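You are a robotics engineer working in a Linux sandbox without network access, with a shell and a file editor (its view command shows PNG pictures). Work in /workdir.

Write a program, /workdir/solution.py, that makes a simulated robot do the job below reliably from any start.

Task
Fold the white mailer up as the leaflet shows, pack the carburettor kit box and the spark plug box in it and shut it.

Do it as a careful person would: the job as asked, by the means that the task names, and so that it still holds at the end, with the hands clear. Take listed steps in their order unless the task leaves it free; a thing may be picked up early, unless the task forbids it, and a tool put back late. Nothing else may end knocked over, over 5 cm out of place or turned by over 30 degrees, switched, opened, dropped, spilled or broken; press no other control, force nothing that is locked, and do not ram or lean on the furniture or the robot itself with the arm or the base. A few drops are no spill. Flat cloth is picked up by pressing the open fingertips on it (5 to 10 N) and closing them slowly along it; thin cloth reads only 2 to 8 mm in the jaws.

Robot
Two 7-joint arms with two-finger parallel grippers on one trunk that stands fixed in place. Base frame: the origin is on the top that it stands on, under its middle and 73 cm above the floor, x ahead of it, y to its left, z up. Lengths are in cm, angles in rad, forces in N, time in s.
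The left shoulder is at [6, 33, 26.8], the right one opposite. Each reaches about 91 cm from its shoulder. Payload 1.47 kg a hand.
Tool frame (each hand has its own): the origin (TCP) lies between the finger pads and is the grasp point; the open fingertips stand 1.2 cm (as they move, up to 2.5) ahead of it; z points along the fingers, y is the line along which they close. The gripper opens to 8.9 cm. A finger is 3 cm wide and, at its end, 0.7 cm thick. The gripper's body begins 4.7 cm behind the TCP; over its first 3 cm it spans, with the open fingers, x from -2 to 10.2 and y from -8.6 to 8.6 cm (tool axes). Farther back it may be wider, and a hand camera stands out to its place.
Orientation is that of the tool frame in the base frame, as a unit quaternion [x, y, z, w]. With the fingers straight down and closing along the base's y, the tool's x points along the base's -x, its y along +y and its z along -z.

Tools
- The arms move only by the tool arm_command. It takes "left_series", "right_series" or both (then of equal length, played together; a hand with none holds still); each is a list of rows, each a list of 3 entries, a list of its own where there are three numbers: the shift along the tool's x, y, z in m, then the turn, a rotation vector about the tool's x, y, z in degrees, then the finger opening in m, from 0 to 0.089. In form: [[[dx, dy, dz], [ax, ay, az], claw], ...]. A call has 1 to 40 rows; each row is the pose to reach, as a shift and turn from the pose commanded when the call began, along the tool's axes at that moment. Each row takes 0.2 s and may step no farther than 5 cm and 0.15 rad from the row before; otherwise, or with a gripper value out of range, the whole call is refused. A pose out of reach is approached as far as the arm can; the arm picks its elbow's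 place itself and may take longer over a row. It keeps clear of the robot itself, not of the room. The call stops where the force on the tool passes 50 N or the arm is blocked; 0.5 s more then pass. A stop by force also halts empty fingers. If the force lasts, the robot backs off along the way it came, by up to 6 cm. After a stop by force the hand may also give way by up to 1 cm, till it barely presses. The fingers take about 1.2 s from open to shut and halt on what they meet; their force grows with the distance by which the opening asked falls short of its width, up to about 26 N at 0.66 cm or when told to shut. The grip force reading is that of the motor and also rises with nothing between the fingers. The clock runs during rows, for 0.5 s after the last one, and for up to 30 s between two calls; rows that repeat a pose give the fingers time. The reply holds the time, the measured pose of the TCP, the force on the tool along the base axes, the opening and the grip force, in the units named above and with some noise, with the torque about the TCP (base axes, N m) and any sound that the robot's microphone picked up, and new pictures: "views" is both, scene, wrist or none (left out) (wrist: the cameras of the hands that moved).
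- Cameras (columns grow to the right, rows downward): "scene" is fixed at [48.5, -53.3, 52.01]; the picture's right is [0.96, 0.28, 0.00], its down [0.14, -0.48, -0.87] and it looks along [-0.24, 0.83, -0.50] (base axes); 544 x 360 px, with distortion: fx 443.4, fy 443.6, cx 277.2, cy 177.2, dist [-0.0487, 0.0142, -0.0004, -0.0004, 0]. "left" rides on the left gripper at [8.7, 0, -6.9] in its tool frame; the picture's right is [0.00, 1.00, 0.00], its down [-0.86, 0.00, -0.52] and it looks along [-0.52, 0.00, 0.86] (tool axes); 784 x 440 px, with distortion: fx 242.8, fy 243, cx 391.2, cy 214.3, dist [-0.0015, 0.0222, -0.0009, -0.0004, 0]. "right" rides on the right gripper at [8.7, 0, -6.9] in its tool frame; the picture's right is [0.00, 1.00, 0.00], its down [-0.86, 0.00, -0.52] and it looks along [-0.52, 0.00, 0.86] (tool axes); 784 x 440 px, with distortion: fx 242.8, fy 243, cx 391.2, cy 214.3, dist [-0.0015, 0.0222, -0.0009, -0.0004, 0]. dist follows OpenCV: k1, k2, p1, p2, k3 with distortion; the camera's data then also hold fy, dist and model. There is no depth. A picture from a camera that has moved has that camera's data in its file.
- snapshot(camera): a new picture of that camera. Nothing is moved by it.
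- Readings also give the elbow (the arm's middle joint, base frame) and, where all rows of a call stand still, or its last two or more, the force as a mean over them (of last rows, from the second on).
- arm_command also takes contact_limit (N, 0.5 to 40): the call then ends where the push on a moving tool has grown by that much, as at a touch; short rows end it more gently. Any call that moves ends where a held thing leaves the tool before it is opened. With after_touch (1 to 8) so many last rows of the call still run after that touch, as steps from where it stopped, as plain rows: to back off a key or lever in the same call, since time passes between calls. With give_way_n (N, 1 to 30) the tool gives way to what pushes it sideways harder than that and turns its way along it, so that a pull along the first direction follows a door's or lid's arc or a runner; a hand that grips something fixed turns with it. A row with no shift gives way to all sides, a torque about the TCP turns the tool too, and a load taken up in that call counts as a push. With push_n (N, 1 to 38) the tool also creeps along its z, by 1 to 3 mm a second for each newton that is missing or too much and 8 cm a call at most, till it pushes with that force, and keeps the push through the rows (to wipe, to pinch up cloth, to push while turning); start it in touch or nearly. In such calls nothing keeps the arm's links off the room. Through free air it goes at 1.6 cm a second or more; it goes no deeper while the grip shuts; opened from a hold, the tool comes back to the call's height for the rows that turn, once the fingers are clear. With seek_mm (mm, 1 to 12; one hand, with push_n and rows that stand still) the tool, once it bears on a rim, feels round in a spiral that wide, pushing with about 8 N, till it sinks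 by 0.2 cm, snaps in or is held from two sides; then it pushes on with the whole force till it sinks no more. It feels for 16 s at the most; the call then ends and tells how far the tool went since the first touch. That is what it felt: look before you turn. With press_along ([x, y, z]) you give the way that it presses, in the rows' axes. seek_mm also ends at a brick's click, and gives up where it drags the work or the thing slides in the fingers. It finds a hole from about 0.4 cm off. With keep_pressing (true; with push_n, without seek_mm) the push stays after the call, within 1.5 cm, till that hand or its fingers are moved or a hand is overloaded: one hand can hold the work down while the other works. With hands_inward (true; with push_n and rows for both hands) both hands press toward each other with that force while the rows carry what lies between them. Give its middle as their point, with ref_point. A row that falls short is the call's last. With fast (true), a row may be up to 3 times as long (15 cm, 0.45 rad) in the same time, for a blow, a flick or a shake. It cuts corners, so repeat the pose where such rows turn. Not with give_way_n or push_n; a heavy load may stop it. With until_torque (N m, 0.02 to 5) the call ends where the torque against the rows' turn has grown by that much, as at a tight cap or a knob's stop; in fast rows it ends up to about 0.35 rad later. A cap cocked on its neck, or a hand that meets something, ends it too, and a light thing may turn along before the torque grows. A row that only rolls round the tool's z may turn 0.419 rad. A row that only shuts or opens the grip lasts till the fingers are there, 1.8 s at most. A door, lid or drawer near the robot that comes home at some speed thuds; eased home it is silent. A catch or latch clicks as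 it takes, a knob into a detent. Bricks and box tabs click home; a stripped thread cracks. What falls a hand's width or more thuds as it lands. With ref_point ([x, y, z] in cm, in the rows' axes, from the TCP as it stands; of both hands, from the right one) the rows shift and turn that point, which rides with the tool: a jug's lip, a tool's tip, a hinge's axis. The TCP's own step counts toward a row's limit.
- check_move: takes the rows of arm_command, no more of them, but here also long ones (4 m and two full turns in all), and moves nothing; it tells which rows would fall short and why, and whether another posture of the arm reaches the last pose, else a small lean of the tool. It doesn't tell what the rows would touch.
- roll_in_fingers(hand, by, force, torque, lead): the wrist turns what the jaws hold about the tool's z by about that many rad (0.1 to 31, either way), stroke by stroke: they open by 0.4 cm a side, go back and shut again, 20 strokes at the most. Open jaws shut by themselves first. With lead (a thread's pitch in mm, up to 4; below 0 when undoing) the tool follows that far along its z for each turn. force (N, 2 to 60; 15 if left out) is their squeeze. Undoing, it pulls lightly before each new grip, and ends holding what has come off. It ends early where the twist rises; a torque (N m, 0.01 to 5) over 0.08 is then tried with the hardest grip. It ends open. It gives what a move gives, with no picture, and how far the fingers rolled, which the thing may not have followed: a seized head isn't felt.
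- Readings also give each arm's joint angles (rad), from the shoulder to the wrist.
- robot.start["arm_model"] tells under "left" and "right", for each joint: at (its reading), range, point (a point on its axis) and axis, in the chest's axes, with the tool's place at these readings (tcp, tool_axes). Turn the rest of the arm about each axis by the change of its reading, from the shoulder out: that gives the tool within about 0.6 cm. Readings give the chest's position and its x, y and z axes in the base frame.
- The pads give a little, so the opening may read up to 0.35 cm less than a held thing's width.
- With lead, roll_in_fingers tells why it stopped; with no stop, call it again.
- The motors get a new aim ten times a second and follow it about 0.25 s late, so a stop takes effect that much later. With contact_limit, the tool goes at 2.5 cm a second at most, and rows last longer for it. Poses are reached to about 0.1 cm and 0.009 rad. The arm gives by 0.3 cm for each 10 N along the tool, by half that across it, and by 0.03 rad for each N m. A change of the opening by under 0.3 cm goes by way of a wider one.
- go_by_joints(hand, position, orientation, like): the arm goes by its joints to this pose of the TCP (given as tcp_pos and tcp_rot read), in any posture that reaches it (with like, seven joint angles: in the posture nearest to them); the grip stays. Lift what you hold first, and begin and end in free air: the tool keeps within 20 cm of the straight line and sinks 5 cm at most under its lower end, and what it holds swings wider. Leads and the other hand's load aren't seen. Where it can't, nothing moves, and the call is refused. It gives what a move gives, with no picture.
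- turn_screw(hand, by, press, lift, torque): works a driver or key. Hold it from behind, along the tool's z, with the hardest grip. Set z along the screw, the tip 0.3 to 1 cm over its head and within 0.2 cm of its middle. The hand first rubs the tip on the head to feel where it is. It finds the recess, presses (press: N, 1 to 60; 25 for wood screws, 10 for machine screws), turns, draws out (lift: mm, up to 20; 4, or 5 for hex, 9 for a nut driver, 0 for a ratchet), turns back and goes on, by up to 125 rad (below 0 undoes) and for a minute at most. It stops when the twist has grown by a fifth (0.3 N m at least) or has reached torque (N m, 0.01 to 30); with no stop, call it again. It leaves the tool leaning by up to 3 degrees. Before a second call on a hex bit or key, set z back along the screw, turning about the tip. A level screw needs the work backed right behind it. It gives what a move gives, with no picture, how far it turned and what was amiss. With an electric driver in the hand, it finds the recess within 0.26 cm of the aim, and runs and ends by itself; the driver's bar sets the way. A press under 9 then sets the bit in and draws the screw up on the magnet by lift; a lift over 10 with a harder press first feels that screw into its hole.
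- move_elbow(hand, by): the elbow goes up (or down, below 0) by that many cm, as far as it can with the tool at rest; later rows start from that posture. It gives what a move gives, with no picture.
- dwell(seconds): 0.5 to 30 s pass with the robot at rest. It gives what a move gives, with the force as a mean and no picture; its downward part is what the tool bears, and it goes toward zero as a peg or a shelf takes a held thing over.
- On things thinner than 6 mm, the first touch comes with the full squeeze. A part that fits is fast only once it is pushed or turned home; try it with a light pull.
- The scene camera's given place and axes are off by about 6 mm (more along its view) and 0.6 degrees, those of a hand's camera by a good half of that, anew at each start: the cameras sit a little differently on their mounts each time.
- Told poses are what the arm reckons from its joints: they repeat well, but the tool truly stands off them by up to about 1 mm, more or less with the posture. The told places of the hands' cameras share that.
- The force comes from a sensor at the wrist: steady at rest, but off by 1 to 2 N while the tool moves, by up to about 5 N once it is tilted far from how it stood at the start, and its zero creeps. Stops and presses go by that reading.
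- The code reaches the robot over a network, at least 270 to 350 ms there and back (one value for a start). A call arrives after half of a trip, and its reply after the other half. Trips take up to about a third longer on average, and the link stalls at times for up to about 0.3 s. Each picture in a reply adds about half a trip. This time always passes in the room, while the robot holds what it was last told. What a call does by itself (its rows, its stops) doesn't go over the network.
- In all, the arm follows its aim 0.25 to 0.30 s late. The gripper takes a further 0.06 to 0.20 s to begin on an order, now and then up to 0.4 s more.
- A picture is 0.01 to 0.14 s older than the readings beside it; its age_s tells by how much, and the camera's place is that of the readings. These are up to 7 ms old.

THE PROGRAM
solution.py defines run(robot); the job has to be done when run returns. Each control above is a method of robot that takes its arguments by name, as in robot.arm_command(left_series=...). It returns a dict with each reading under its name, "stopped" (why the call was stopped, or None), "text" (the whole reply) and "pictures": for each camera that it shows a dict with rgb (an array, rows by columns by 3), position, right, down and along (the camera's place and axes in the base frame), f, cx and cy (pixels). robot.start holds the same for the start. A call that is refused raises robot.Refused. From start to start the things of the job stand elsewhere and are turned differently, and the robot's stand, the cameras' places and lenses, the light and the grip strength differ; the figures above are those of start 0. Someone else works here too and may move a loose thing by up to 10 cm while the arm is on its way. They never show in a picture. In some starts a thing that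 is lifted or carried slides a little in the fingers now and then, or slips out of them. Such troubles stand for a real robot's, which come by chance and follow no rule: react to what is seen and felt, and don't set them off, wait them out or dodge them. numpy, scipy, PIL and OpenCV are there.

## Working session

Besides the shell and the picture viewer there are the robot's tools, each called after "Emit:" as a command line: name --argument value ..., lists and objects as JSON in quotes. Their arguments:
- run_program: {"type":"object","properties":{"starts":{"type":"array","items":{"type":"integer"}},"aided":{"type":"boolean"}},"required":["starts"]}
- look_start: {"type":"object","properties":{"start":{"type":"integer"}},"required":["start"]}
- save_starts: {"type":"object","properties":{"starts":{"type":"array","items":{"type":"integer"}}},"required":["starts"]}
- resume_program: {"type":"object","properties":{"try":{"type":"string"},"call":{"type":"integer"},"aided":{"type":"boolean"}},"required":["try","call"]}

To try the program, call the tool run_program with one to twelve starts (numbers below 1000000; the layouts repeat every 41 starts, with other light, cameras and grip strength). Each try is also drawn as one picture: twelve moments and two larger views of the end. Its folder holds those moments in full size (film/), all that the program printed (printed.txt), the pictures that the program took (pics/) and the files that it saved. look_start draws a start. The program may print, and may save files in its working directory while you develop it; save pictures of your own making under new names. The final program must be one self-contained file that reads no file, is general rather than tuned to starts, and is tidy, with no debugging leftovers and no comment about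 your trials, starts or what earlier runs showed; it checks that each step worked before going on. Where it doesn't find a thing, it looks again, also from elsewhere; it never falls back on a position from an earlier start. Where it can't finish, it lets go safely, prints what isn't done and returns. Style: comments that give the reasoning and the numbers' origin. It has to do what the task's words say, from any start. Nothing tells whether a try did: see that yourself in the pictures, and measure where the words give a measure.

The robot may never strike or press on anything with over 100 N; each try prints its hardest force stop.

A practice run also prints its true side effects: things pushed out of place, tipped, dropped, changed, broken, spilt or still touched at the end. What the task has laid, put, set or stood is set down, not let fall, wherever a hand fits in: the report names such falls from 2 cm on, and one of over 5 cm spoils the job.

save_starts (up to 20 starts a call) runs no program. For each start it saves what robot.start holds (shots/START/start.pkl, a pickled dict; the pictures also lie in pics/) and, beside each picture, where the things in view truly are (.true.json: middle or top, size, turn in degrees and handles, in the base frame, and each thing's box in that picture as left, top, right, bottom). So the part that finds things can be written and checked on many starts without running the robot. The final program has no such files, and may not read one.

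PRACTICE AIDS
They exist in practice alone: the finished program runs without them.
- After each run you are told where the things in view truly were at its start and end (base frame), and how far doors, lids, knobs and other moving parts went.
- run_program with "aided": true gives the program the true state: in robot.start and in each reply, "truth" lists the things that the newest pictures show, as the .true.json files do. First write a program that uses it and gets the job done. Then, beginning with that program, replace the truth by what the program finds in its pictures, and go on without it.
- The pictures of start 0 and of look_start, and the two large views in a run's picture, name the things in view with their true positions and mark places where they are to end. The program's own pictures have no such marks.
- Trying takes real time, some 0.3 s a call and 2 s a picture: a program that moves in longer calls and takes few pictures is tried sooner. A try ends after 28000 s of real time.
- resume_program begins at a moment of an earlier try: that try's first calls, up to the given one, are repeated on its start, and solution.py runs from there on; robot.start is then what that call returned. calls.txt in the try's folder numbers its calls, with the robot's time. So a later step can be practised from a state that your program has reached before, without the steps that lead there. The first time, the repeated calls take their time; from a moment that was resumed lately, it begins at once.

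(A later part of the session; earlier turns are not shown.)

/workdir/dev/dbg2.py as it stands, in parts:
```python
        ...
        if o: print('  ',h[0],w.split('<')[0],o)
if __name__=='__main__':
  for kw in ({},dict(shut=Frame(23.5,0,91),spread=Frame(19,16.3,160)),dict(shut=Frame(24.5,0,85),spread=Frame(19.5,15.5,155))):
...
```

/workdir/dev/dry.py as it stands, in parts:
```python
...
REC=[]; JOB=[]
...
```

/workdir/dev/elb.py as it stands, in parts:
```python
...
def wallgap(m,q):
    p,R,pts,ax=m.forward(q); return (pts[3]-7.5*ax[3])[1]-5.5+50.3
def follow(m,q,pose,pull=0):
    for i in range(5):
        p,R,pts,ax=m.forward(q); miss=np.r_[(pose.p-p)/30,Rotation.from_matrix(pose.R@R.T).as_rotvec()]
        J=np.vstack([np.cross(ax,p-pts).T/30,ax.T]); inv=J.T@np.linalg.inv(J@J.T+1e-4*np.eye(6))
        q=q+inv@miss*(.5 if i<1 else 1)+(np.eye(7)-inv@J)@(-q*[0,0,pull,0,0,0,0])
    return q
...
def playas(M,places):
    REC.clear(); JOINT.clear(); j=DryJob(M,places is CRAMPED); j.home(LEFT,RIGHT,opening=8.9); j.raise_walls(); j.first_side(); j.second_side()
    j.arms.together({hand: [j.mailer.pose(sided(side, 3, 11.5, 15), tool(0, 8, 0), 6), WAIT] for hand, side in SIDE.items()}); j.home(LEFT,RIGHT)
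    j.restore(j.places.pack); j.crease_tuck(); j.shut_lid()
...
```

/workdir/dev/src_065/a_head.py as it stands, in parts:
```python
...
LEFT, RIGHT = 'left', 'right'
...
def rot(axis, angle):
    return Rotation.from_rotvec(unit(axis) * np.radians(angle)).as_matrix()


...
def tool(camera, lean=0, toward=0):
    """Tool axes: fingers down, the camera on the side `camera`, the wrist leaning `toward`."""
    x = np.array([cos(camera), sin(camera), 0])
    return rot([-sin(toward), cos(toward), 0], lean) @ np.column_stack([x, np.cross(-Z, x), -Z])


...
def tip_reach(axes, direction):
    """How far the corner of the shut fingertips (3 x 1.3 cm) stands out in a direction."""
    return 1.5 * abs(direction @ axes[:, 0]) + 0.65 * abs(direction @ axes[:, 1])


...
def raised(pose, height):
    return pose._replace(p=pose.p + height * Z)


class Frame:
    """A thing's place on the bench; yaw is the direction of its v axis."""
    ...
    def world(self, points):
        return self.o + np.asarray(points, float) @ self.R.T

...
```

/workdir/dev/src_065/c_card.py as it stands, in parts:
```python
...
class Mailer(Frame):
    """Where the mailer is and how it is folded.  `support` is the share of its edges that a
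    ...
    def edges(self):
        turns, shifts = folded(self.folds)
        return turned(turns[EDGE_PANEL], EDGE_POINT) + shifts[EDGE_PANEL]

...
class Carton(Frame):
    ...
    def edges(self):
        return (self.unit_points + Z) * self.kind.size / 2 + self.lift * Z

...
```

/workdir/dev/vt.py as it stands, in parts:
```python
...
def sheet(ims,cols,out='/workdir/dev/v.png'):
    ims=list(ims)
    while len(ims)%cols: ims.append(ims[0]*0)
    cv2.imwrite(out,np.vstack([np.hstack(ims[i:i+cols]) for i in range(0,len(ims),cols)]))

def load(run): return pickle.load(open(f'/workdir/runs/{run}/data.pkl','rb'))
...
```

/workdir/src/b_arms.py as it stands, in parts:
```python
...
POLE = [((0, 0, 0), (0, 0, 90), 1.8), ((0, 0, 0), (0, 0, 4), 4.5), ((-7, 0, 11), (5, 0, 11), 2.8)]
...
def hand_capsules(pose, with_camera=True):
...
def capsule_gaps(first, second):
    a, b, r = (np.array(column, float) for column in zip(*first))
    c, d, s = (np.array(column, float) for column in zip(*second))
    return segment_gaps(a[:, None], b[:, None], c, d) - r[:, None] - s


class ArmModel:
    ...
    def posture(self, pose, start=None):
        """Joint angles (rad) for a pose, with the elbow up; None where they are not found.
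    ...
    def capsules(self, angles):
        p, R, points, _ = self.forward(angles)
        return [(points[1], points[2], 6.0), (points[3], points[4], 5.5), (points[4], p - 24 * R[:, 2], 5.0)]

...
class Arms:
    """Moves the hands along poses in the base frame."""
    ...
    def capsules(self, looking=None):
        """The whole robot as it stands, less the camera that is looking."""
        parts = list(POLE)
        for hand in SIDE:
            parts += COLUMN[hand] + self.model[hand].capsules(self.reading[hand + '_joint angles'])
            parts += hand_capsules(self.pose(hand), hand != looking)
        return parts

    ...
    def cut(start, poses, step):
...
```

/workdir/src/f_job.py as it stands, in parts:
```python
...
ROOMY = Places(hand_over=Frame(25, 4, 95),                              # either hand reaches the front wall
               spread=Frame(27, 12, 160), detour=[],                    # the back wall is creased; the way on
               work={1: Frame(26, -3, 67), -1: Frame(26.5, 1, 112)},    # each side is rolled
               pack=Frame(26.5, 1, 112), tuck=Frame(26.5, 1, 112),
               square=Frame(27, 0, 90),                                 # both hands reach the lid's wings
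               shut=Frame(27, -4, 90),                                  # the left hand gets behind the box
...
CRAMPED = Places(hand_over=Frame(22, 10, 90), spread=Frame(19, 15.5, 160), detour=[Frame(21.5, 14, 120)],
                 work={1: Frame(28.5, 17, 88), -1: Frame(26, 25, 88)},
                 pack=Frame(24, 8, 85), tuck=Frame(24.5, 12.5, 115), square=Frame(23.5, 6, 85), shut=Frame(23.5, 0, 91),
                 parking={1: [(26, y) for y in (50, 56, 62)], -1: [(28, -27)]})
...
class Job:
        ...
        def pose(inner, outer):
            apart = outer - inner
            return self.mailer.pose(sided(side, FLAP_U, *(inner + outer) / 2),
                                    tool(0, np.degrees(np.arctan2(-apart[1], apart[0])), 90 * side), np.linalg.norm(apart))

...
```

Emit:
run_program --starts '[10,23,38]' --aided true

```text
start 10: the program ran to its end; ended at 484 s after 139 calls; force stops 4, the hardest at 50 N; side effects: none; picture: runs/070_start10/film.png
truly, at the start (base frame, cm): white mailer middle [14.8, -1.2, 0.2], turned -80.0 degrees; carburettor kit box middle [21.2, -31.5, 0.9], turned 37.0 degrees; white mailer inside top [15.2, -1.1, 0.3], turned -80.0 degrees; spark plug box middle [23.3, 43.3, 1.1], turned 4.0 degrees; leaflet middle [51.9, 5.0, 13.3], turned -85.0 degrees; white mailer right lid wing middle [32.8, -8.7, 0.2], turned to 0.0 degrees (shut 90.0, open 0.0); white mailer tuck flap middle [38.7, 2.9, 0.2], turned to -0.0 degrees (shut 90.0, open 0.0); white mailer right back ear middle [24.8, -10.9, 0.2], turned to 0.0 degrees (shut 90.0, open 0.0); white mailer lid middle [31.0, 1.6, 0.2], turned to -0.0 degrees (shut 90.0, open 0.0); white mailer left lid wing middle [29.2, 12.0, 0.2],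 turned to 0.0 degrees (shut 90.0, open 0.0); white mailer back wall middle [23.0, 0.2, 0.2], turned to -0.0 degrees (shut 90.0, open 0.0); white mailer right wall top middle [17.6, -17.0, 0.2], turned to -0.0 degrees (shut 90.0, open 0.0); white mailer right inner wall middle [18.2, -20.3, 0.2], turned to -0.0 degrees (shut 90.0, open 0.0); white mailer right outer wall middle [17.0, -13.5, 0.2], turned to -0.0 degrees (shut 90.0, open 0.0); white mailer left back ear middle [21.0, 11.3, 0.2], turned to 0.0 degrees (shut 90.0, open 0.0); grease tin middle [67.0, -39.0, 3.1], turned -90.0 degrees
truly, at the end (base frame, cm): white mailer middle [18.6, 3.3, 0.2], turned 6.0 degrees; carburettor kit box middle [21.2, -31.5, 0.9], turned 37.0 degrees; white mailer inside top [18.6, 3.7, 0.3], turned 6.0 degrees; spark plug box middle [26.2, 56.0, 1.1], turned 0.0 degrees; leaflet middle [51.9, 5.0, 13.3], turned -85.0 degrees; white mailer right lid wing middle [27.3, 20.8, 0.2], turned to 0.1 degrees (shut 90.0, open 0.0); white mailer tuck flap middle [15.9, 27.4, 0.2], turned to 0.0 degrees (shut 90.0, open 0.0); white mailer right front ear middle [30.7, -3.5, 0.2], turned to 0.1 degrees (shut 90.0, open 0.0); white mailer lid middle [16.8, 19.7, 0.2], turned to -0.0 degrees (shut 90.0, open 0.0); white mailer right inner wall middle [37.9, 5.5, 0.2], turned to -0.0 degrees (shut 90.0, open 0.0); white mailer right back ear middle [28.9, 12.7, 0.2], turned to 0.1 degrees (shut 90.0, open 0.0); white mailer right wall top middle [34.5, 5.1, 0.2], turned to -0.0 degrees (shut 90.0, open 0.0); white mailer right outer wall middle [31.1, 4.7, 0.2], turned to 0.1 degrees (shut 90.0, open 0.0); white mailer back wall middle [17.7, 11.6, 0.2], turned to 0.0 degrees (shut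 90.0, open 0.0); white mailer front wall middle [19.6, -4.9, 0.2], turned to 0.2 degrees (shut 90.0, open 0.0); grease tin middle [67.0, -39.0, 3.1], turned -90.0 degrees
truly, parts that move: white mailer right lid wing turns from 90 (shut) to 0 (open) degrees: 0 at the start, 0 to 0.1 on the way, 0.1 at the end; white mailer tuck flap turns from 90 (shut) to 0 (open) degrees: -0 at the start, -0 to -0 on the way, 0 at the end; white mailer right back ear turns from 90 (shut) to 0 (open) degrees: 0 at the start, 0 to 0.1 on the way, 0.1 at the end; white mailer lid turns from 90 (shut) to 0 (open) degrees: -0 at the start, -0 to -0 on the way, -0 at the end; white mailer left lid wing turns from 90 (shut) to 0 (open) degrees: 0 at the start, 0 to 0.1 on the way, 0.1 at the end; white mailer back wall turns from 90 (shut) to 0 (open) degrees: -0 at the start, -0.1 to -0 on the way, 0 at the end; white mailer right wall top turns from 90 (shut) to 0 (open) degrees: -0 at the start, -0.9 to -0 on the way, -0 at the end; white mailer right inner wall turns from 90 (shut) to 0 (open) degrees: -0 at the start, -0 to 0.8 on the way, -0 at the end
21 survey sup 0.90 at [14.8, -1.2] -80 err u-0.00 v0.02 y-0.1
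45 turn_blank sup 0.94 at [15.1, 0.2] -45 err u0.03 v-0.07 y-0.4
! 54 ['turn_blank:1184', 'raise_walls:1303'] ['stopped in row 7 (right hand): the force on the tool passed its limit at 50 N (the readings are from after the']
Trouble: stopped in row 7 (right hand): the force on the tool passed its limit at 50 N (the readings are from after the stop); the commanded pose is now the measured one.
  withdraw at call 54
64 attempt sup 0.85 at [15.4, 0.5] -42 err u-0.01 v-0.07 y-0.4
! 73 ['turn_blank:1184', 'raise_walls:1303'] ['stopped in row 7 (right hand): the force on the tool passed its limit at 50 N (the readings are from after the']
Trouble: stopped in row 7 (right hand): the force on the tool passed its limit at 50 N (the readings are from after the stop); the commanded pose is now the measured one.
  withdraw at call 73
83 attempt sup 0.85 at [15.9, 0.8] -37 err u-0.00 v-0.06 y-0.2
! 92 ['turn_blank:1184', 'raise_walls:1303'] ['stopped in row 7 (right hand): the force on the tool passed its limit at 50 N (the readings are from after the']
Trouble: stopped in row 7 (right hand): the force on the tool passed its limit at 50 N (the readings are from after the stop); the commanded pose is now the measured one.
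  withdraw at call 92
102 attempt sup 0.86 at [16.3, 0.7] -33 err u-0.06 v-0.04 y0.1
! 111 ['turn_blank:1184', 'raise_walls:1303'] ['stopped in row 10 (right hand): the force on the tool passed its limit at 50 N (the readings are from after th']
Trouble: stopped in row 10 (right hand): the force on the tool passed its limit at 50 N (the readings are from after the stop); the commanded pose is now the measured one.
  withdraw at call 111
121 attempt sup 0.85 at [17.7, 1.2] -17 err u-0.04 v-0.04 y0.1 back=0/-0
133 turn_blank sup 0.91 at [18.6, 3.3] 6 err u-0.02 v0.02 y0.4
Trouble: the blank cannot be turned.
  withdraw at call 135
FAILED in raise_walls 139

start 23: the program ran to its end; ended at 544 s after 190 calls; force stops 0; side effects: none; picture: runs/070_start23/film.png
truly, at the start (base frame, cm): white mailer middle [9.6, 15.1, 0.2], turned -82.0 degrees; carburettor kit box middle [26.8, -1.5, 0.9], turned 13.0 degrees; white mailer inside top [10.0, 15.2, 0.3], turned -82.0 degrees; spark plug box middle [6.2, 65.6, 1.1], turned 146.0 degrees; leaflet middle [52.3, 22.4, 13.3], turned -99.0 degrees; white mailer tuck flap middle [33.6, 18.6, 0.2], turned to -0.0 degrees (shut 90.0, open 0.0); white mailer right lid wing middle [27.4, 7.1, 0.2], turned to 0.0 degrees (shut 90.0, open 0.0); white mailer lid middle [25.9, 17.5, 0.2], turned to -0.0 degrees (shut 90.0, open 0.0); white mailer right back ear middle [19.3, 5.2, 0.2], turned to 0.0 degrees (shut 90.0, open 0.0); grease tin middle [67.0, -19.0, 3.1], turned -90.0 degrees; white mailer back wall middle [17.8, 16.3, 0.2], turned to -0.0 degrees (shut 90.0, open 0.0); white mailer left lid wing middle [24.3, 27.9, 0.2], turned to 0.0 degrees (shut 90.0, open 0.0); blue tray middle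 [29.5, 104.0, 1.8], turned -90.0 degrees; white mailer right wall top middle [11.9, -0.7, 0.2], turned to -0.0 degrees (shut 90.0, open 0.0); white mailer right outer wall middle [11.4, 2.7, 0.2], turned to -0.0 degrees (shut 90.0, open 0.0); white mailer right inner wall middle [12.4, -4.1, 0.2], turned to -0.0 degrees (shut 90.0, open 0.0)
truly, at the end (base frame, cm): white mailer middle [15.7, 5.7, 4.6], turned 146.0 degrees; carburettor kit box middle [26.2, 55.9, 0.9], turned 0.0 degrees; white mailer inside top [15.5, 5.5, 4.3], turned 146.0 degrees; spark plug box middle [6.2, 65.6, 1.1], turned 146.0 degrees; white mailer left inner wall middle [31.7, -5.2, 4.6], turned to -0.0 degrees (shut 90.0, open 0.0); white mailer left wall top middle [28.9, -3.3, 4.6], turned to -0.1 degrees (shut 90.0, open 0.0); white mailer left front ear middle [27.4, 2.9, 11.6], turned to 0.1 degrees (shut 90.0, open 0.0); grease tin middle [67.0, -19.0, 3.1], turned -90.0 degrees; blue t-shirt middle [33.3, -35.3, 4.8], its own corners (two of the hem, then the upper outer ends) [[42.7, -34.4, 0.8], [32.3, -37.2, 0.6], [41.4, -22.4, 1.6], [40.2, -41.2, 0.5]], the middle of its top edge [22.3, -32.0, 0.9], 12% lying open; leaflet middle [52.9, 22.5, 13.3], turned -98.0 degrees; washing basket middle [32.5, -33.0, 4.3], turned -90.0 degrees; white mailer right front ear middle [9.9, 16.3, 10.8], turned to -38.5 degrees (shut 90.0, open 0.0); hand cleaner tin middle [66.0, -31.0, 5.0], turned -90.0 degrees; white mailer left outer wall middle [26.0, -1.3, 4.6], turned to 0.0 degrees (shut 90.0, open 0.0); white mailer front wall middle [18.1, 9.3, 11.7], turned to 0.2 degrees (shut 90.0, open 0.0); white mailer left back ear middle [21.8, -5.3, 0.2], turned to 0.5 degrees (shut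 90.0, open 0.0)
truly, parts that move: white mailer tuck flap turns from 90 (shut) to 0 (open) degrees: -0 at the start, -0 to -0 on the way, 0 at the end; white mailer right lid wing turns from 90 (shut) to 0 (open) degrees: 0 at the start, 0 to 0.2 on the way, 0.2 at the end; white mailer lid turns from 90 (shut) to 0 (open) degrees: -0 at the start, -0 to 0.6 on the way, 0.5 at the end; white mailer right back ear turns from 90 (shut) to 0 (open) degrees: 0 at the start, 0 to 0.2 on the way, 0.2 at the end; white mailer back wall turns from 90 (shut) to 0 (open) degrees: -0 at the start, -0.1 to 111.5 on the way, 58.2 at the end; white mailer left lid wing turns from 90 (shut) to 0 (open) degrees: 0 at the start, 0 to 0.5 on the way, 0.5 at the end; white mailer right wall top turns from 90 (shut) to 0 (open) degrees: -0 at the start, -0.1 to -0 on the way, -0.1 at the end; white mailer right outer wall turns from 90 (shut) to 0 (open) degrees: -0 at the start, -0.2 to 0.5 on the way, -0.1 at the end
48 survey sup 0.86 at [9.6, 15.1] -82 err u0.03 v-0.00 y0.5
73 turn_blank sup 0.85 at [11.7, 14.0] -32 err u-0.12 v0.00 y-0.1
85 turn_blank sup 0.92 at [14.6, 15.2] 2 err u0.03 v-0.07 y-0.4
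100 turn_blank sup 0.84 at [15.9, 17.4] 33 err u-0.12 v-0.02 y0.3
112 turn_blank sup 0.87 at [16.0, 18.9] 56 err u-0.03 v0.01 y0.5
128 turn_blank sup 0.87 at [16.0, 19.1] 62 err u-0.10 v0.03 y0.5
140 pry_front_wall sup 0.93 at [16.0, 19.2] 62 err u-0.05 v-0.09 y0.4
159 crease_walls sup 0.72 at [19.0, 15.4] 159 err u0.02 v0.01 y0.2 fe+=0/-67
! 167 ['crease_walls:1289', 'raise_walls:1314'] ['the right forearm leant on something, up to 14 N', 'stopped in row 8 (right hand): the arm was blocked; the commanded pose is now the measured one']
Trouble: stopped in row 8 (right hand): the arm was blocked; the commanded pose is now the measured one.
  withdraw at call 167
! 170 ['let_go:898', 'withdraw:921'] ['the right forearm leant on something, up to 37 N', 'stopped in row 5 (right hand): the arm was blocked (forearm on something outside); the commanded pose is now t']
176 attempt LOST sup 0.72 at [15.7, 5.7] 146 err u10.26 v0.36 y13.2 TILT 59 front=84/0 fe+=0/-38
Trouble: the mailer is not to be seen as it should be.
  withdraw at call 176
180 attempt LOST sup 0.72 at [15.7, 5.7] 146 err u10.26 v0.36 y13.2 TILT 59 front=84/0 fe+=0/-38
Trouble: the mailer is not to be seen as it should be.
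  withdraw at call 180
184 attempt LOST sup 0.72 at [15.7, 5.7] 146 err u10.26 v0.36 y13.2 TILT 59 front=84/0 fe+=0/-38
Trouble: the mailer is not to be seen as it should be.
  withdraw at call 184
188 attempt LOST sup 0.72 at [15.7, 5.7] 146 err u10.26 v0.36 y13.2 TILT 59 front=84/0 fe+=0/-38
Trouble: the mailer is not to be seen as it should be.
  withdraw at call 188
FAILED in raise_walls 190

start 38: the program ran to its end; ended at 390 s after 125 calls; force stops 1, the hardest at 50 N; side effects: none; picture: runs/070_start38/film.png
truly, at the start (base frame, cm): white mailer middle [15.4, 14.7, 0.2], turned -61.0 degrees; carburettor kit box middle [12.8, -7.5, 0.9], turned 166.0 degrees; spark plug box middle [13.7, 61.0, 1.1], turned -87.0 degrees; leaflet middle [52.1, 15.8, 13.3], turned -99.0 degrees; white mailer right lid wing middle [34.8, 13.4, 0.2], turned to 0.0 degrees (shut 90.0, open 0.0); white mailer right back ear middle [27.9, 8.8, 0.2], turned to 0.0 degrees (shut 90.0, open 0.0); white mailer right inner wall middle [24.6, -2.3, 0.2], turned to -0.0 degrees (shut 90.0, open 0.0); white mailer right wall top middle [23.0, 0.7, 0.2], turned to -0.0 degrees (shut 90.0, open 0.0); white mailer tuck flap middle [36.6, 26.3, 0.2], turned to -0.0 degrees (shut 90.0, open 0.0); white mailer lid middle [29.8, 22.6, 0.2], turned to -0.0 degrees (shut 90.0, open 0.0); white mailer right outer wall middle [21.3, 3.8, 0.2], turned to -0.0 degrees (shut 90.0, open 0.0); white mailer back wall middle [22.7, 18.7, 0.2], turned to -0.0 degrees (shut 90.0, open 0.0); grease tin middle [67.0, -19.0, 3.1], turned -90.0 degrees
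truly, at the end (base frame, cm): white mailer middle [18.0, 18.6, 0.2], turned -2.0 degrees; carburettor kit box middle [34.2, 54.6, 0.9], turned 165.0 degrees; white mailer inside top [18.0, 19.0, 0.3], turned -2.0 degrees; spark plug box middle [26.0, 55.9, 1.1], turned 0.0 degrees; white mailer right lid wing middle [29.0, 34.7, 0.2], turned to 0.1 degrees (shut 90.0, open 0.0); white mailer right back ear middle [29.5, 26.4, 0.2], turned to 0.2 degrees (shut 90.0, open 0.0); white mailer lid middle [18.5, 35.0, 0.2], turned to -0.0 degrees (shut 90.0, open 0.0); white mailer tuck flap middle [18.7, 42.8, 0.2], turned to 0.0 degrees (shut 90.0, open 0.0); white mailer back wall middle [18.2, 26.9, 0.2], turned to 0.0 degrees (shut 90.0, open 0.0); white mailer right outer wall middle [30.5, 18.2, 0.2], turned to 0.0 degrees (shut 90.0, open 0.0); grease tin middle [67.0, -19.0, 3.1], turned -90.0 degrees; white mailer right wall top middle [34.0, 18.1, 0.2], turned to -0.2 degrees (shut 90.0, open 0.0); blue t-shirt middle [33.3, -35.3, 4.8], its own corners (two of the hem, then the upper outer ends) [[42.7, -34.4, 0.8], [32.3, -37.2, 0.6], [41.4, -22.4, 1.6], [40.2, -41.2, 0.5]], the middle of its top edge [22.3, -32.0, 0.9], 12% lying open; washing basket middle [32.5, -33.0, 4.3], turned -90.0 degrees; white mailer right inner wall middle [37.4, 18.0, 0.2], turned to 0.3 degrees (shut 90.0, open 0.0); hand cleaner tin middle [66.0, -31.0, 5.0], turned -90.0 degrees
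truly, parts that move: white mailer right lid wing turns from 90 (shut) to 0 (open) degrees: 0 at the start, 0 to 0.1 on the way, 0.1 at the end; white mailer right back ear turns from 90 (shut) to 0 (open) degrees: 0 at the start, 0 to 0.2 on the way, 0.2 at the end; white mailer right inner wall turns from 90 (shut) to 0 (open) degrees: -0 at the start, -0 to 0.3 on the way, 0.3 at the end; white mailer right wall top turns from 90 (shut) to 0 (open) degrees: -0 at the start, -0.2 to -0 on the way, -0.2 at the end; white mailer tuck flap turns from 90 (shut) to 0 (open) degrees: -0 at the start, -0 to -0 on the way, 0 at the end; white mailer lid turns from 90 (shut) to 0 (open) degrees: -0 at the start, -0 to -0 on the way, -0 at the end; white mailer right outer wall turns from 90 (shut) to 0 (open) degrees: -0 at the start, -0 to -0 on the way, 0 at the end; white mailer back wall turns from 90 (shut) to 0 (open) degrees: -0 at the start, -0 to -0 on the way, 0 at the end
36 survey sup 0.88 at [15.4, 14.7] -61 err u0.07 v0.00 y-0.4
! 69 ['turn_blank:1184', 'raise_walls:1303'] ['stopped in row 8 (right hand): the force on the tool passed its limit at 50 N (the readings are from after the']
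Trouble: stopped in row 8 (right hand): the force on the tool passed its limit at 50 N (the readings are from after the stop); the commanded pose is now the measured one.
  withdraw at call 69
79 attempt sup 0.85 at [16.3, 15.2] -55 err u0.08 v0.07 y0.4 back=-0/0
92 turn_blank sup 0.93 at [17.2, 18.1] -11 err u0.05 v-0.01 y-0.3
105 turn_blank LOST sup 0.00 at [18.0, 18.6] -2 err u2.05 v1.07 y50.7
Trouble: the mailer is not to be seen as it should be.
  withdraw at call 105
115 attempt LOST sup 0.00 at [18.0, 18.6] -2 err u2.05 v1.07 y50.7 back=-0/0
Trouble: the mailer is not to be seen as it should be.
  withdraw at call 115
119 attempt LOST sup 0.00 at [18.0, 18.6] -2 err u2.05 v1.07 y50.7 back=-0/0
Trouble: the mailer is not to be seen as it should be.
  withdraw at call 119
123 attempt LOST sup 0.00 at [18.0, 18.6] -2 err u2.05 v1.07 y50.7 back=-0/0
Trouble: the mailer is not to be seen as it should be.
  withdraw at call 123
FAILED in raise_walls 125
```

```bash
cd /workdir/runs; grep -E "turn_blank:118[34]" 070_start*/log.txt | cut -c5-175; sed -n '/^15[1-9] /p;/^16[0-7] /p' 070_start23/log.txt | cut -c1-200
```

```text
start10/log.txt:41 106.3 turn_blank:1183 raise_walls:1303 l[34.62, -13.21, 3.52] F[0.0, -0.2, -0.1] w0.0 q4=1.939 q7=-1.929 el[17.0, 17.0, 50.0] []
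start10/log.txt:42 110.5 turn_blank:1184 raise_walls:1303 l[36.5, 10.25, 2.75] F[0.0, -3.7, 5.9] w0.0 q4=2.583 q7=-1.325 el[13.0, 27.0, 55.0] []
start10/log.txt:53 154.9 turn_blank:1183 raise_walls:1303 r[24.25, -18.12, 3.51] F[0.3, 0.1, 0.1] w0.0 q4=3.044 q7=-2.049 el[-3.0, -31.0, 55.0] []
start10/log.txt:54 157.1 turn_blank:1184 raise_walls:1303 r[26.71, -16.43, 2.72] F[-1.0, -1.0, 1.6] w0.0 q4=2.955 q7=-2.047 el[2.0, -30.0, 56.0] ['stops so far: 1, the har
start10/log.txt:72 228.8 turn_blank:1183 raise_walls:1303 r[24.92, -17.96, 3.53] F[0.0, 0.2, -0.4] w0.0 q4=3.019 q7=2.587 el[-2.0, -30.0, 55.0] ['stops so far: 1, the hard
start10/log.txt:73 231.1 turn_blank:1184 raise_walls:1303 r[27.41, -16.31, 2.49] F[-0.1, -0.1, -0.6] w0.0 q4=2.932 q7=2.571 el[3.0, -29.0, 56.0] ['stops so far: 2, the har
start10/log.txt:91 301.4 turn_blank:1183 raise_walls:1303 r[26.99, -16.73, 3.49] F[0.2, 0.6, -0.3] w0.0 q4=2.946 q7=2.527 el[1.0, -29.0, 56.0] ['stops so far: 2, the harde
start10/log.txt:92 303.5 turn_blank:1184 raise_walls:1303 r[29.26, -14.87, 2.73] F[0.0, 0.4, 7.5] w0.2 q4=2.866 q7=2.562 el[5.0, -29.0, 56.0] ['stops so far: 3, the hardes
start10/log.txt:110 373.3 turn_blank:1183 raise_walls:1303 r[28.78, -15.88, 3.52] F[0.2, 0.2, -0.5] w0.0 q4=2.894 q7=2.545 el[4.0, -29.0, 56.0] ['stops so far: 3, the hard
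start10/log.txt:111 376.0 turn_blank:1184 raise_walls:1303 r[34.43, -10.34, 2.75] F[-2.6, -0.9, 8.5] w0.0 q4=2.63 q7=2.63 el[14.0, -30.0, 55.0] ['stops so far: 4, the hard
start10/log.txt:129 447.3 turn_blank:1183 raise_walls:1303 l[34.2, -11.4, 3.45] F[-0.5, -0.2, 0.0] w0.0 q4=2.018 q7=-0.834 el[16.0, 18.0, 51.0] ['stops so far: 4, the hard
start10/log.txt:130 450.4 turn_blank:1184 raise_walls:1303 l[39.17, -0.72, 2.51] F[-0.1, -0.6, -0.1] w0.0 q4=2.234 q7=-0.6 el[16.0, 21.0, 52.0] ['stops so far: 4, the hard
start23/log.txt:69 169.5 turn_blank:1183 raise_walls:1303 l[34.18, 9.31, 3.45] F[0.4, -0.2, 0.3] w0.0 q4=2.616 q7=-2.286 el[12.0, 28.0, 56.0] []
start23/log.txt:70 173.8 turn_blank:1184 raise_walls:1303 l[32.47, 31.31, 2.46] F[1.5, -0.2, 0.3] w0.0 q4=2.974 q7=-1.796 el[6.0, 34.0, 57.0] []
start23/log.txt:81 226.8 turn_blank:1183 raise_walls:1303 r[24.35, -2.35, 3.5] F[-0.4, 0.1, 0.3] w0.0 q4=2.656 q7=0.033 el[10.0, -28.0, 56.0] []
start23/log.txt:82 230.5 turn_blank:1184 raise_walls:1303 r[35.51, 9.58, 2.49] F[-0.5, -0.3, -0.1] w0.0 q4=2.044 q7=-0.618 el[19.0, -20.0, 50.0] []
start23/log.txt:96 263.0 turn_blank:1183 raise_walls:1303 l[34.2, 8.49, 3.49] F[0.4, -0.5, 0.4] w0.0 q4=2.602 q7=-0.82 el[12.0, 28.0, 56.0] []
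start23/log.txt:97 267.3 turn_blank:1184 raise_walls:1303 l[34.45, 29.22, 2.74] F[1.8, -3.8, 7.3] w0.0 q4=2.901 q7=-0.305 el[8.0, 34.0, 57.0] []
start23/log.txt:108 300.8 turn_blank:1183 raise_walls:1303 l[36.1, 22.17, 3.46] F[0.5, -0.4, 0.5] w0.0 q4=2.786 q7=-0.653 el[9.0, 32.0, 56.0] []
start23/log.txt:109 304.3 turn_blank:1184 raise_walls:1303 l[31.48, 33.11, 2.74] F[3.0, -2.6, 7.0] w0.0 q4=3.012 q7=-0.298 el[4.0, 34.0, 56.0] []
start23/log.txt:124 338.4 turn_blank:1183 raise_walls:1303 l[32.78, 31.15, 3.45] F[0.4, -0.1, 0.4] w0.0 q4=2.96 q7=-0.513 el[5.0, 33.0, 56.0] []
start23/log.txt:125 340.6 turn_blank:1184 raise_walls:1303 l[30.71, 33.44, 2.46] F[1.9, -0.8, 1.4] w0.0 q4=3.035 q7=-0.459 el[4.0, 33.0, 56.0] []
start38/log.txt:68 175.9 turn_blank:1183 raise_walls:1303 r[18.26, -5.98, 3.42] F[0.1, -0.4, -0.2] w0.0 q4=2.862 q7=0.511 el[5.0, -31.0, 56.0] []
start38/log.txt:69 178.3 turn_blank:1184 raise_walls:1303 r[22.59, -4.73, 2.43] F[0.1, 0.4, 0.8] w0.0 q4=2.752 q7=0.361 el[9.0, -28.0, 56.0] ['stops so far: 1, the hardest
start38/log.txt:88 248.8 turn_blank:1183 raise_walls:1303 r[21.66, -4.98, 3.46] F[0.3, -0.3, 0.1] w0.0 q4=2.784 q7=0.403 el[7.0, -30.0, 56.0] ['stops so far: 1, the hardes
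start38/log.txt:89 253.2 turn_blank:1184 raise_walls:1303 r[37.47, 10.68, 2.69] F[-0.2, -3.0, 5.4] w0.0 q4=1.951 q7=-0.501 el[21.0, -21.0, 49.0] ['stops so far: 1, the har
start38/log.txt:101 285.8 turn_blank:1183 raise_walls:1303 l[35.02, 7.96, 3.44] F[0.3, 0.2, 0.1] w0.0 q4=2.566 q7=-2.618 el[12.0, 27.0, 55.0] ['stops so far: 1, the hardes
start38/log.txt:102 290.1 turn_blank:1184 raise_walls:1303 l[37.15, 29.19, 2.43] F[0.3, 0.4, 0.2] w0.0 q4=2.806 q7=-2.15 el[10.0, 33.0, 56.0] ['stops so far: 1, the hardes
151 391.4 pry:1206 pry_front_wall:1251 l[22.77, 9.9, 5.78] F[2.9, -2.3, -2.9] w3.29 q4=2.297 q7=-1.407 el[15.0, 24.0, 54.0] []
152 394.3 pry_front_wall:1252 raise_walls:1304 l[21.19, 10.74, 4.38] F[-0.7, -0.6, 4.7] w0.29 q4=2.374 q7=-1.41 el[14.0, 24.0, 54.0] []
153 395.7 pry_front_wall:1256 raise_walls:1304 r[11.06, 14.81, 13.89] F[-1.2, -0.3, -0.2] w0.0 q4=2.45 q7=0.632 el[6.0, -28.0, 56.0] []
154 399.0 home:822 pry_front_wall:1257 r[46.04, -16.02, 24.0] F[-0.1, -0.1, -0.2] w0.0 q4=2.14 q7=0.391 el[7.0, -32.0, 56.0] []
155 400.9 carry:902 bend:909 l[18.64, 12.04, 5.74] F[-2.4, -0.5, 7.3] w0.29 q4=2.941 q7=-1.169 el[3.0, 37.0, 56.0] []
156 405.8 carry:902 slide:906 l[25.81, 19.0, 5.75] F[-0.1, -2.3, 6.1] w0.32 q4=3.058 q7=-0.033 el[-2.0, 37.0, 55.0] []
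157 407.9 crease_walls:1272 raise_walls:1314 r[29.26, -7.31, 18.19] F[-0.9, -0.2, -0.4] w0.0 q4=2.744 q7=-0.134 el[-8.0, -32.0, 53.0] []
159 crease_walls sup 0.72 at [19.0, 15.4] 159 err u0.02 v0.01 y0.2 fe+=0/-67
160 410.6 crease_walls:1285 raise_walls:1314 l[25.79, 19.03, 5.75] F[0.1, -1.5, 6.3] w0.32 q4=3.06 q7=-0.031 el[-2.0, 37.0, 55.0] []
161 413.0 crease_walls:1286 raise_walls:1314 r[14.07, -0.47, 9.84] F[-1.5, -0.2, 0.0] w0.0 q4=2.862 q7=-0.393 el[-7.0, -36.0, 53.0] []
162 414.5 press:1112 crease_walls:1287 r[15.78, 4.04, 5.56] F[-1.8, -0.3, 0.0] w0.0 q4=2.709 q7=-0.56 el[-8.0, -26.0, 52.0] []
163 416.7 press:1113 crease_walls:1287 r[15.74, 4.0, 3.26] F[-1.7, -0.4, 0.1] w0.0 q4=2.705 q7=-0.55 el[-10.0, -24.0, 51.0] []
164 418.7 press:1116 crease_walls:1287 r[15.8, 4.04, 2.37] F[-2.7, -1.5, 6.9] w0.0 q4=2.702 q7=-0.562 el[-10.0, -24.0, 50.0] []
165 420.4 press:1116 crease_walls:1287 r[15.8, 4.03, 2.35] F[-1.8, -2.5, 16.6] w0.0 q4=2.704 q7=-0.562 el[-10.0, -24.0, 50.0] []
166 425.1 crease_walls:1288 raise_walls:1314 l[20.42, 4.92, 15.35] F[-0.9, -1.2, 10.0] w0.32 q4=2.658 q7=0.553 el[-3.0, 36.0, 55.0] []
167 428.7 crease_walls:1289 raise_walls:1314 r[23.94, -9.67, 13.12] F[-1.1, -0.6, -0.4] w0.0 q4=2.674 q7=-0.984 el[19.0, -44.0, 51.0] ['the right forearm leant on something, up to 14 N', 'stops so far
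```

```bash
cd /workdir/dev; cat > dbg4.py <<'E'
from vt import *
D=load('070_start23'); ims=[]
for d in D:
    if d['call'] in(158,159): ims.append(np.clip(cv2.imdecode(d['pic']['rgb'],1)*1.4,0,255).astype('uint8'))
sheet(ims,2)
E
python dbg4.py
```

```text
(no output)
```

View /workdir/dev/v.png

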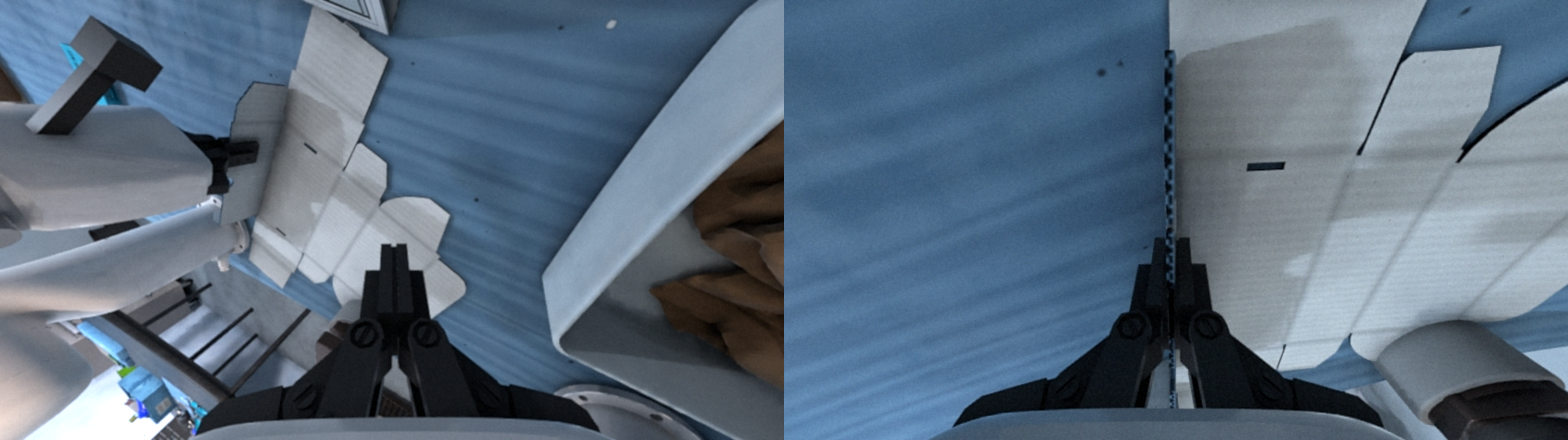

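```bash
cd /workdir/dev; cat > srch.py <<'E'
from dbg2 import *
import elb, multiprocessing as mp
def setup(P,M):
    playas(M,P); A=JOB[0].arms
    R=[(aim,M_) for w,hs,aim,M_ in REC if 'crease_walls' in w and hs==(RIGHT,)]
    L=max((a[LEFT] for a,_ in R),key=lambda p:p.p[2]); S=P.spread
    e=Mailer(0,0,90,{'front':-19}).edges(); e=e[e[:,0]>-5.2]; E=S.world((e-[-5.15,0,0])@rot(-Y,112).T+[-5.15,0,0])
    return A,L,S,[(p,p,.15) for p in E[::2]]
elb.CRAMPED=elb.CRAMPED._replace(spread=Frame(18.3,14.7,160))
SET=[setup(elb.CRAMPED,Mailer(20,13,80,{})),setup(ROOMY,Mailer(22,10,90,{}))]
def ev(c):
    v,lean,toward,cam=c; axes=tool(cam,lean,toward); out=[]
    for A,L,S,E in SET:
        m=A.model[RIGHT]; low=S.pose([-10.2,v,.3+tip_reach(axes,Z)],axes); up=raised(low,3); mid=S.pose([-15,v-2,5],axes); far=S.pose([-21,-19,13],tool(cam,lean*.6,toward))
        path=Arms.cut(far,[mid,up,low,mid,far],4); q=m.posture(far)
        if q is None: return -9,c,None
        o={}
        def put(k,x): o[k]=min(o.get(k,99),round(float(x),1))
        for i,p in enumerate(path):
            q=follow(m,q,p,.002); H=hand_capsules(p)
            put('lim',10*np.minimum(q-m.limits[:,0],m.limits[:,1]-q).min()); put('q6',abs(q[5])*8); put('link',capsule_gaps(m.capsules(q),POLE).min()-2); put('pole',capsule_gaps(H,POLE).min())
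            put('bench',min(min(a[2],b[2])-r for a,b,r in H if r>1)+1)
            if m.wall>-99: put('wall',wallgap(m,q)-1)
            if i>=len(path)//2-1: put('hand',capsule_gaps(H,hand_capsules(L)).min()); put('card',capsule_gaps(H,E).min()+1)
        out.append(o)
    return min(min(o.values()) for o in out),c,out
if __name__=='__main__':
    C=list(itertools.product((1,-2,-5),(35,42,50),(180,200,215,230),(240,270,300,330)))
    with mp.Pool(2) as p: R=p.map(ev,C)
    for r in sorted(R,key=lambda r:-r[0])[:7]: print(*r)
    print(ev((1,42,180,270)))
E
time python srch.py
```

```text
1.5 (1, 50, 215, 300) [{'lim': 1.5, 'q6': 4.8, 'link': 9.5, 'pole': 4.8, 'bench': 1.5, 'wall': 5.1, 'hand': 1.6, 'card': 1.7}, {'lim': 3.0, 'q6': 5.8, 'link': 16.6, 'pole': 13.7, 'bench': 1.5, 'hand': 1.6, 'card': 1.7}]
1.3 (-5, 50, 215, 270) [{'lim': 2.3, 'q6': 5.2, 'link': 14.5, 'pole': 10.6, 'bench': 2.6, 'wall': 5.4, 'hand': 1.4, 'card': 1.3}, {'lim': 4.2, 'q6': 6.3, 'link': 20.9, 'pole': 19.6, 'bench': 2.6, 'hand': 1.4, 'card': 1.3}]
1.2 (-5, 42, 200, 240) [{'lim': 1.6, 'q6': 3.1, 'link': 8.9, 'pole': 7.4, 'bench': 3.5, 'wall': 5.0, 'hand': 1.2, 'card': 1.6}, {'lim': 3.2, 'q6': 3.8, 'link': 17.0, 'pole': 16.5, 'bench': 3.5, 'hand': 1.2, 'card': 1.6}]
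1.2 (-5, 50, 200, 240) [{'lim': 1.2, 'q6': 4.9, 'link': 11.6, 'pole': 7.8, 'bench': 1.9, 'wall': 5.0, 'hand': 2.6, 'card': 2.5}, {'lim': 3.0, 'q6': 5.0, 'link': 18.8, 'pole': 16.8, 'bench': 1.9, 'hand': 2.6, 'card': 2.5}]
1.2 (-5, 50, 200, 300) [{'lim': 1.2, 'q6': 4.9, 'link': 11.8, 'pole': 8.5, 'bench': 1.6, 'wall': 5.1, 'hand': 1.2, 'card': 3.2}, {'lim': 3.0, 'q6': 5.0, 'link': 18.7, 'pole': 17.5, 'bench': 1.6, 'hand': 1.2, 'card': 3.2}]
1.2 (-5, 50, 200, 330) [{'lim': 1.2, 'q6': 4.9, 'link': 11.6, 'pole': 7.4, 'bench': 2.8, 'wall': 5.0, 'hand': 2.6, 'card': 1.5}, {'lim': 3.0, 'q6': 5.0, 'link': 18.8, 'pole': 16.4, 'bench': 2.8, 'hand': 2.6, 'card': 1.5}]
1.1 (-5, 42, 215, 240) [{'lim': 2.4, 'q6': 3.9, 'link': 12.2, 'pole': 8.8, 'bench': 2.7, 'wall': 5.2, 'hand': 1.7, 'card': 1.1}, {'lim': 4.1, 'q6': 5.0, 'link': 19.2, 'pole': 17.8, 'bench': 2.7, 'hand': 1.7, 'card': 1.1}]
(-1.1, (1, 42, 180, 270), [{'lim': 0.5, 'q6': 3.1, 'link': -0.3, 'pole': -1.1, 'bench': 2.5, 'wall': 0.9, 'hand': 2.5, 'card': 1.9}, {'lim': -0.5, 'q6': 0.8, 'link': 6.6, 'pole': 8.0, 'bench': 2.5, 'hand': 2.5, 'card': 1.9}])
real	0m15.142s
user	0m21.871s
sys	0m0.128s
```

```bash
cd /workdir; wc -l src/*.py; ls dev runs | tail -60
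```

```text
  159 src/a_head.py
  210 src/b_arms.py
  204 src/c_card.py
  183 src/d_eyes.py
  872 src/f_job.py
   35 src/z_run.py
 1663 total
048_start31
049_start31
050_start31
051_start31
052_start31
053_start31
054_start31
055_start10
055_start32
055_start35
056_start31
057_start31
058_start31
059_start31
060_start31
061_start31
062_start0
062_start1
062_start2
062_start24
062_start32
062_start35
063_start0
063_start1
063_start17
063_start24
063_start26
063_start27
063_start30
063_start32
063_start35
063_start40
063_start6
063_start8
064_start0
064_start17
064_start32
065_start11
065_start14
065_start15
065_start16
065_start18
065_start3
065_start35
065_start4
065_start5
065_start7
065_start8
065_start9
066_start10
067_start10
067_start23
067_start38
068_start10
069_start10
069_start23
069_start38
070_start10
070_start23
070_start38
```

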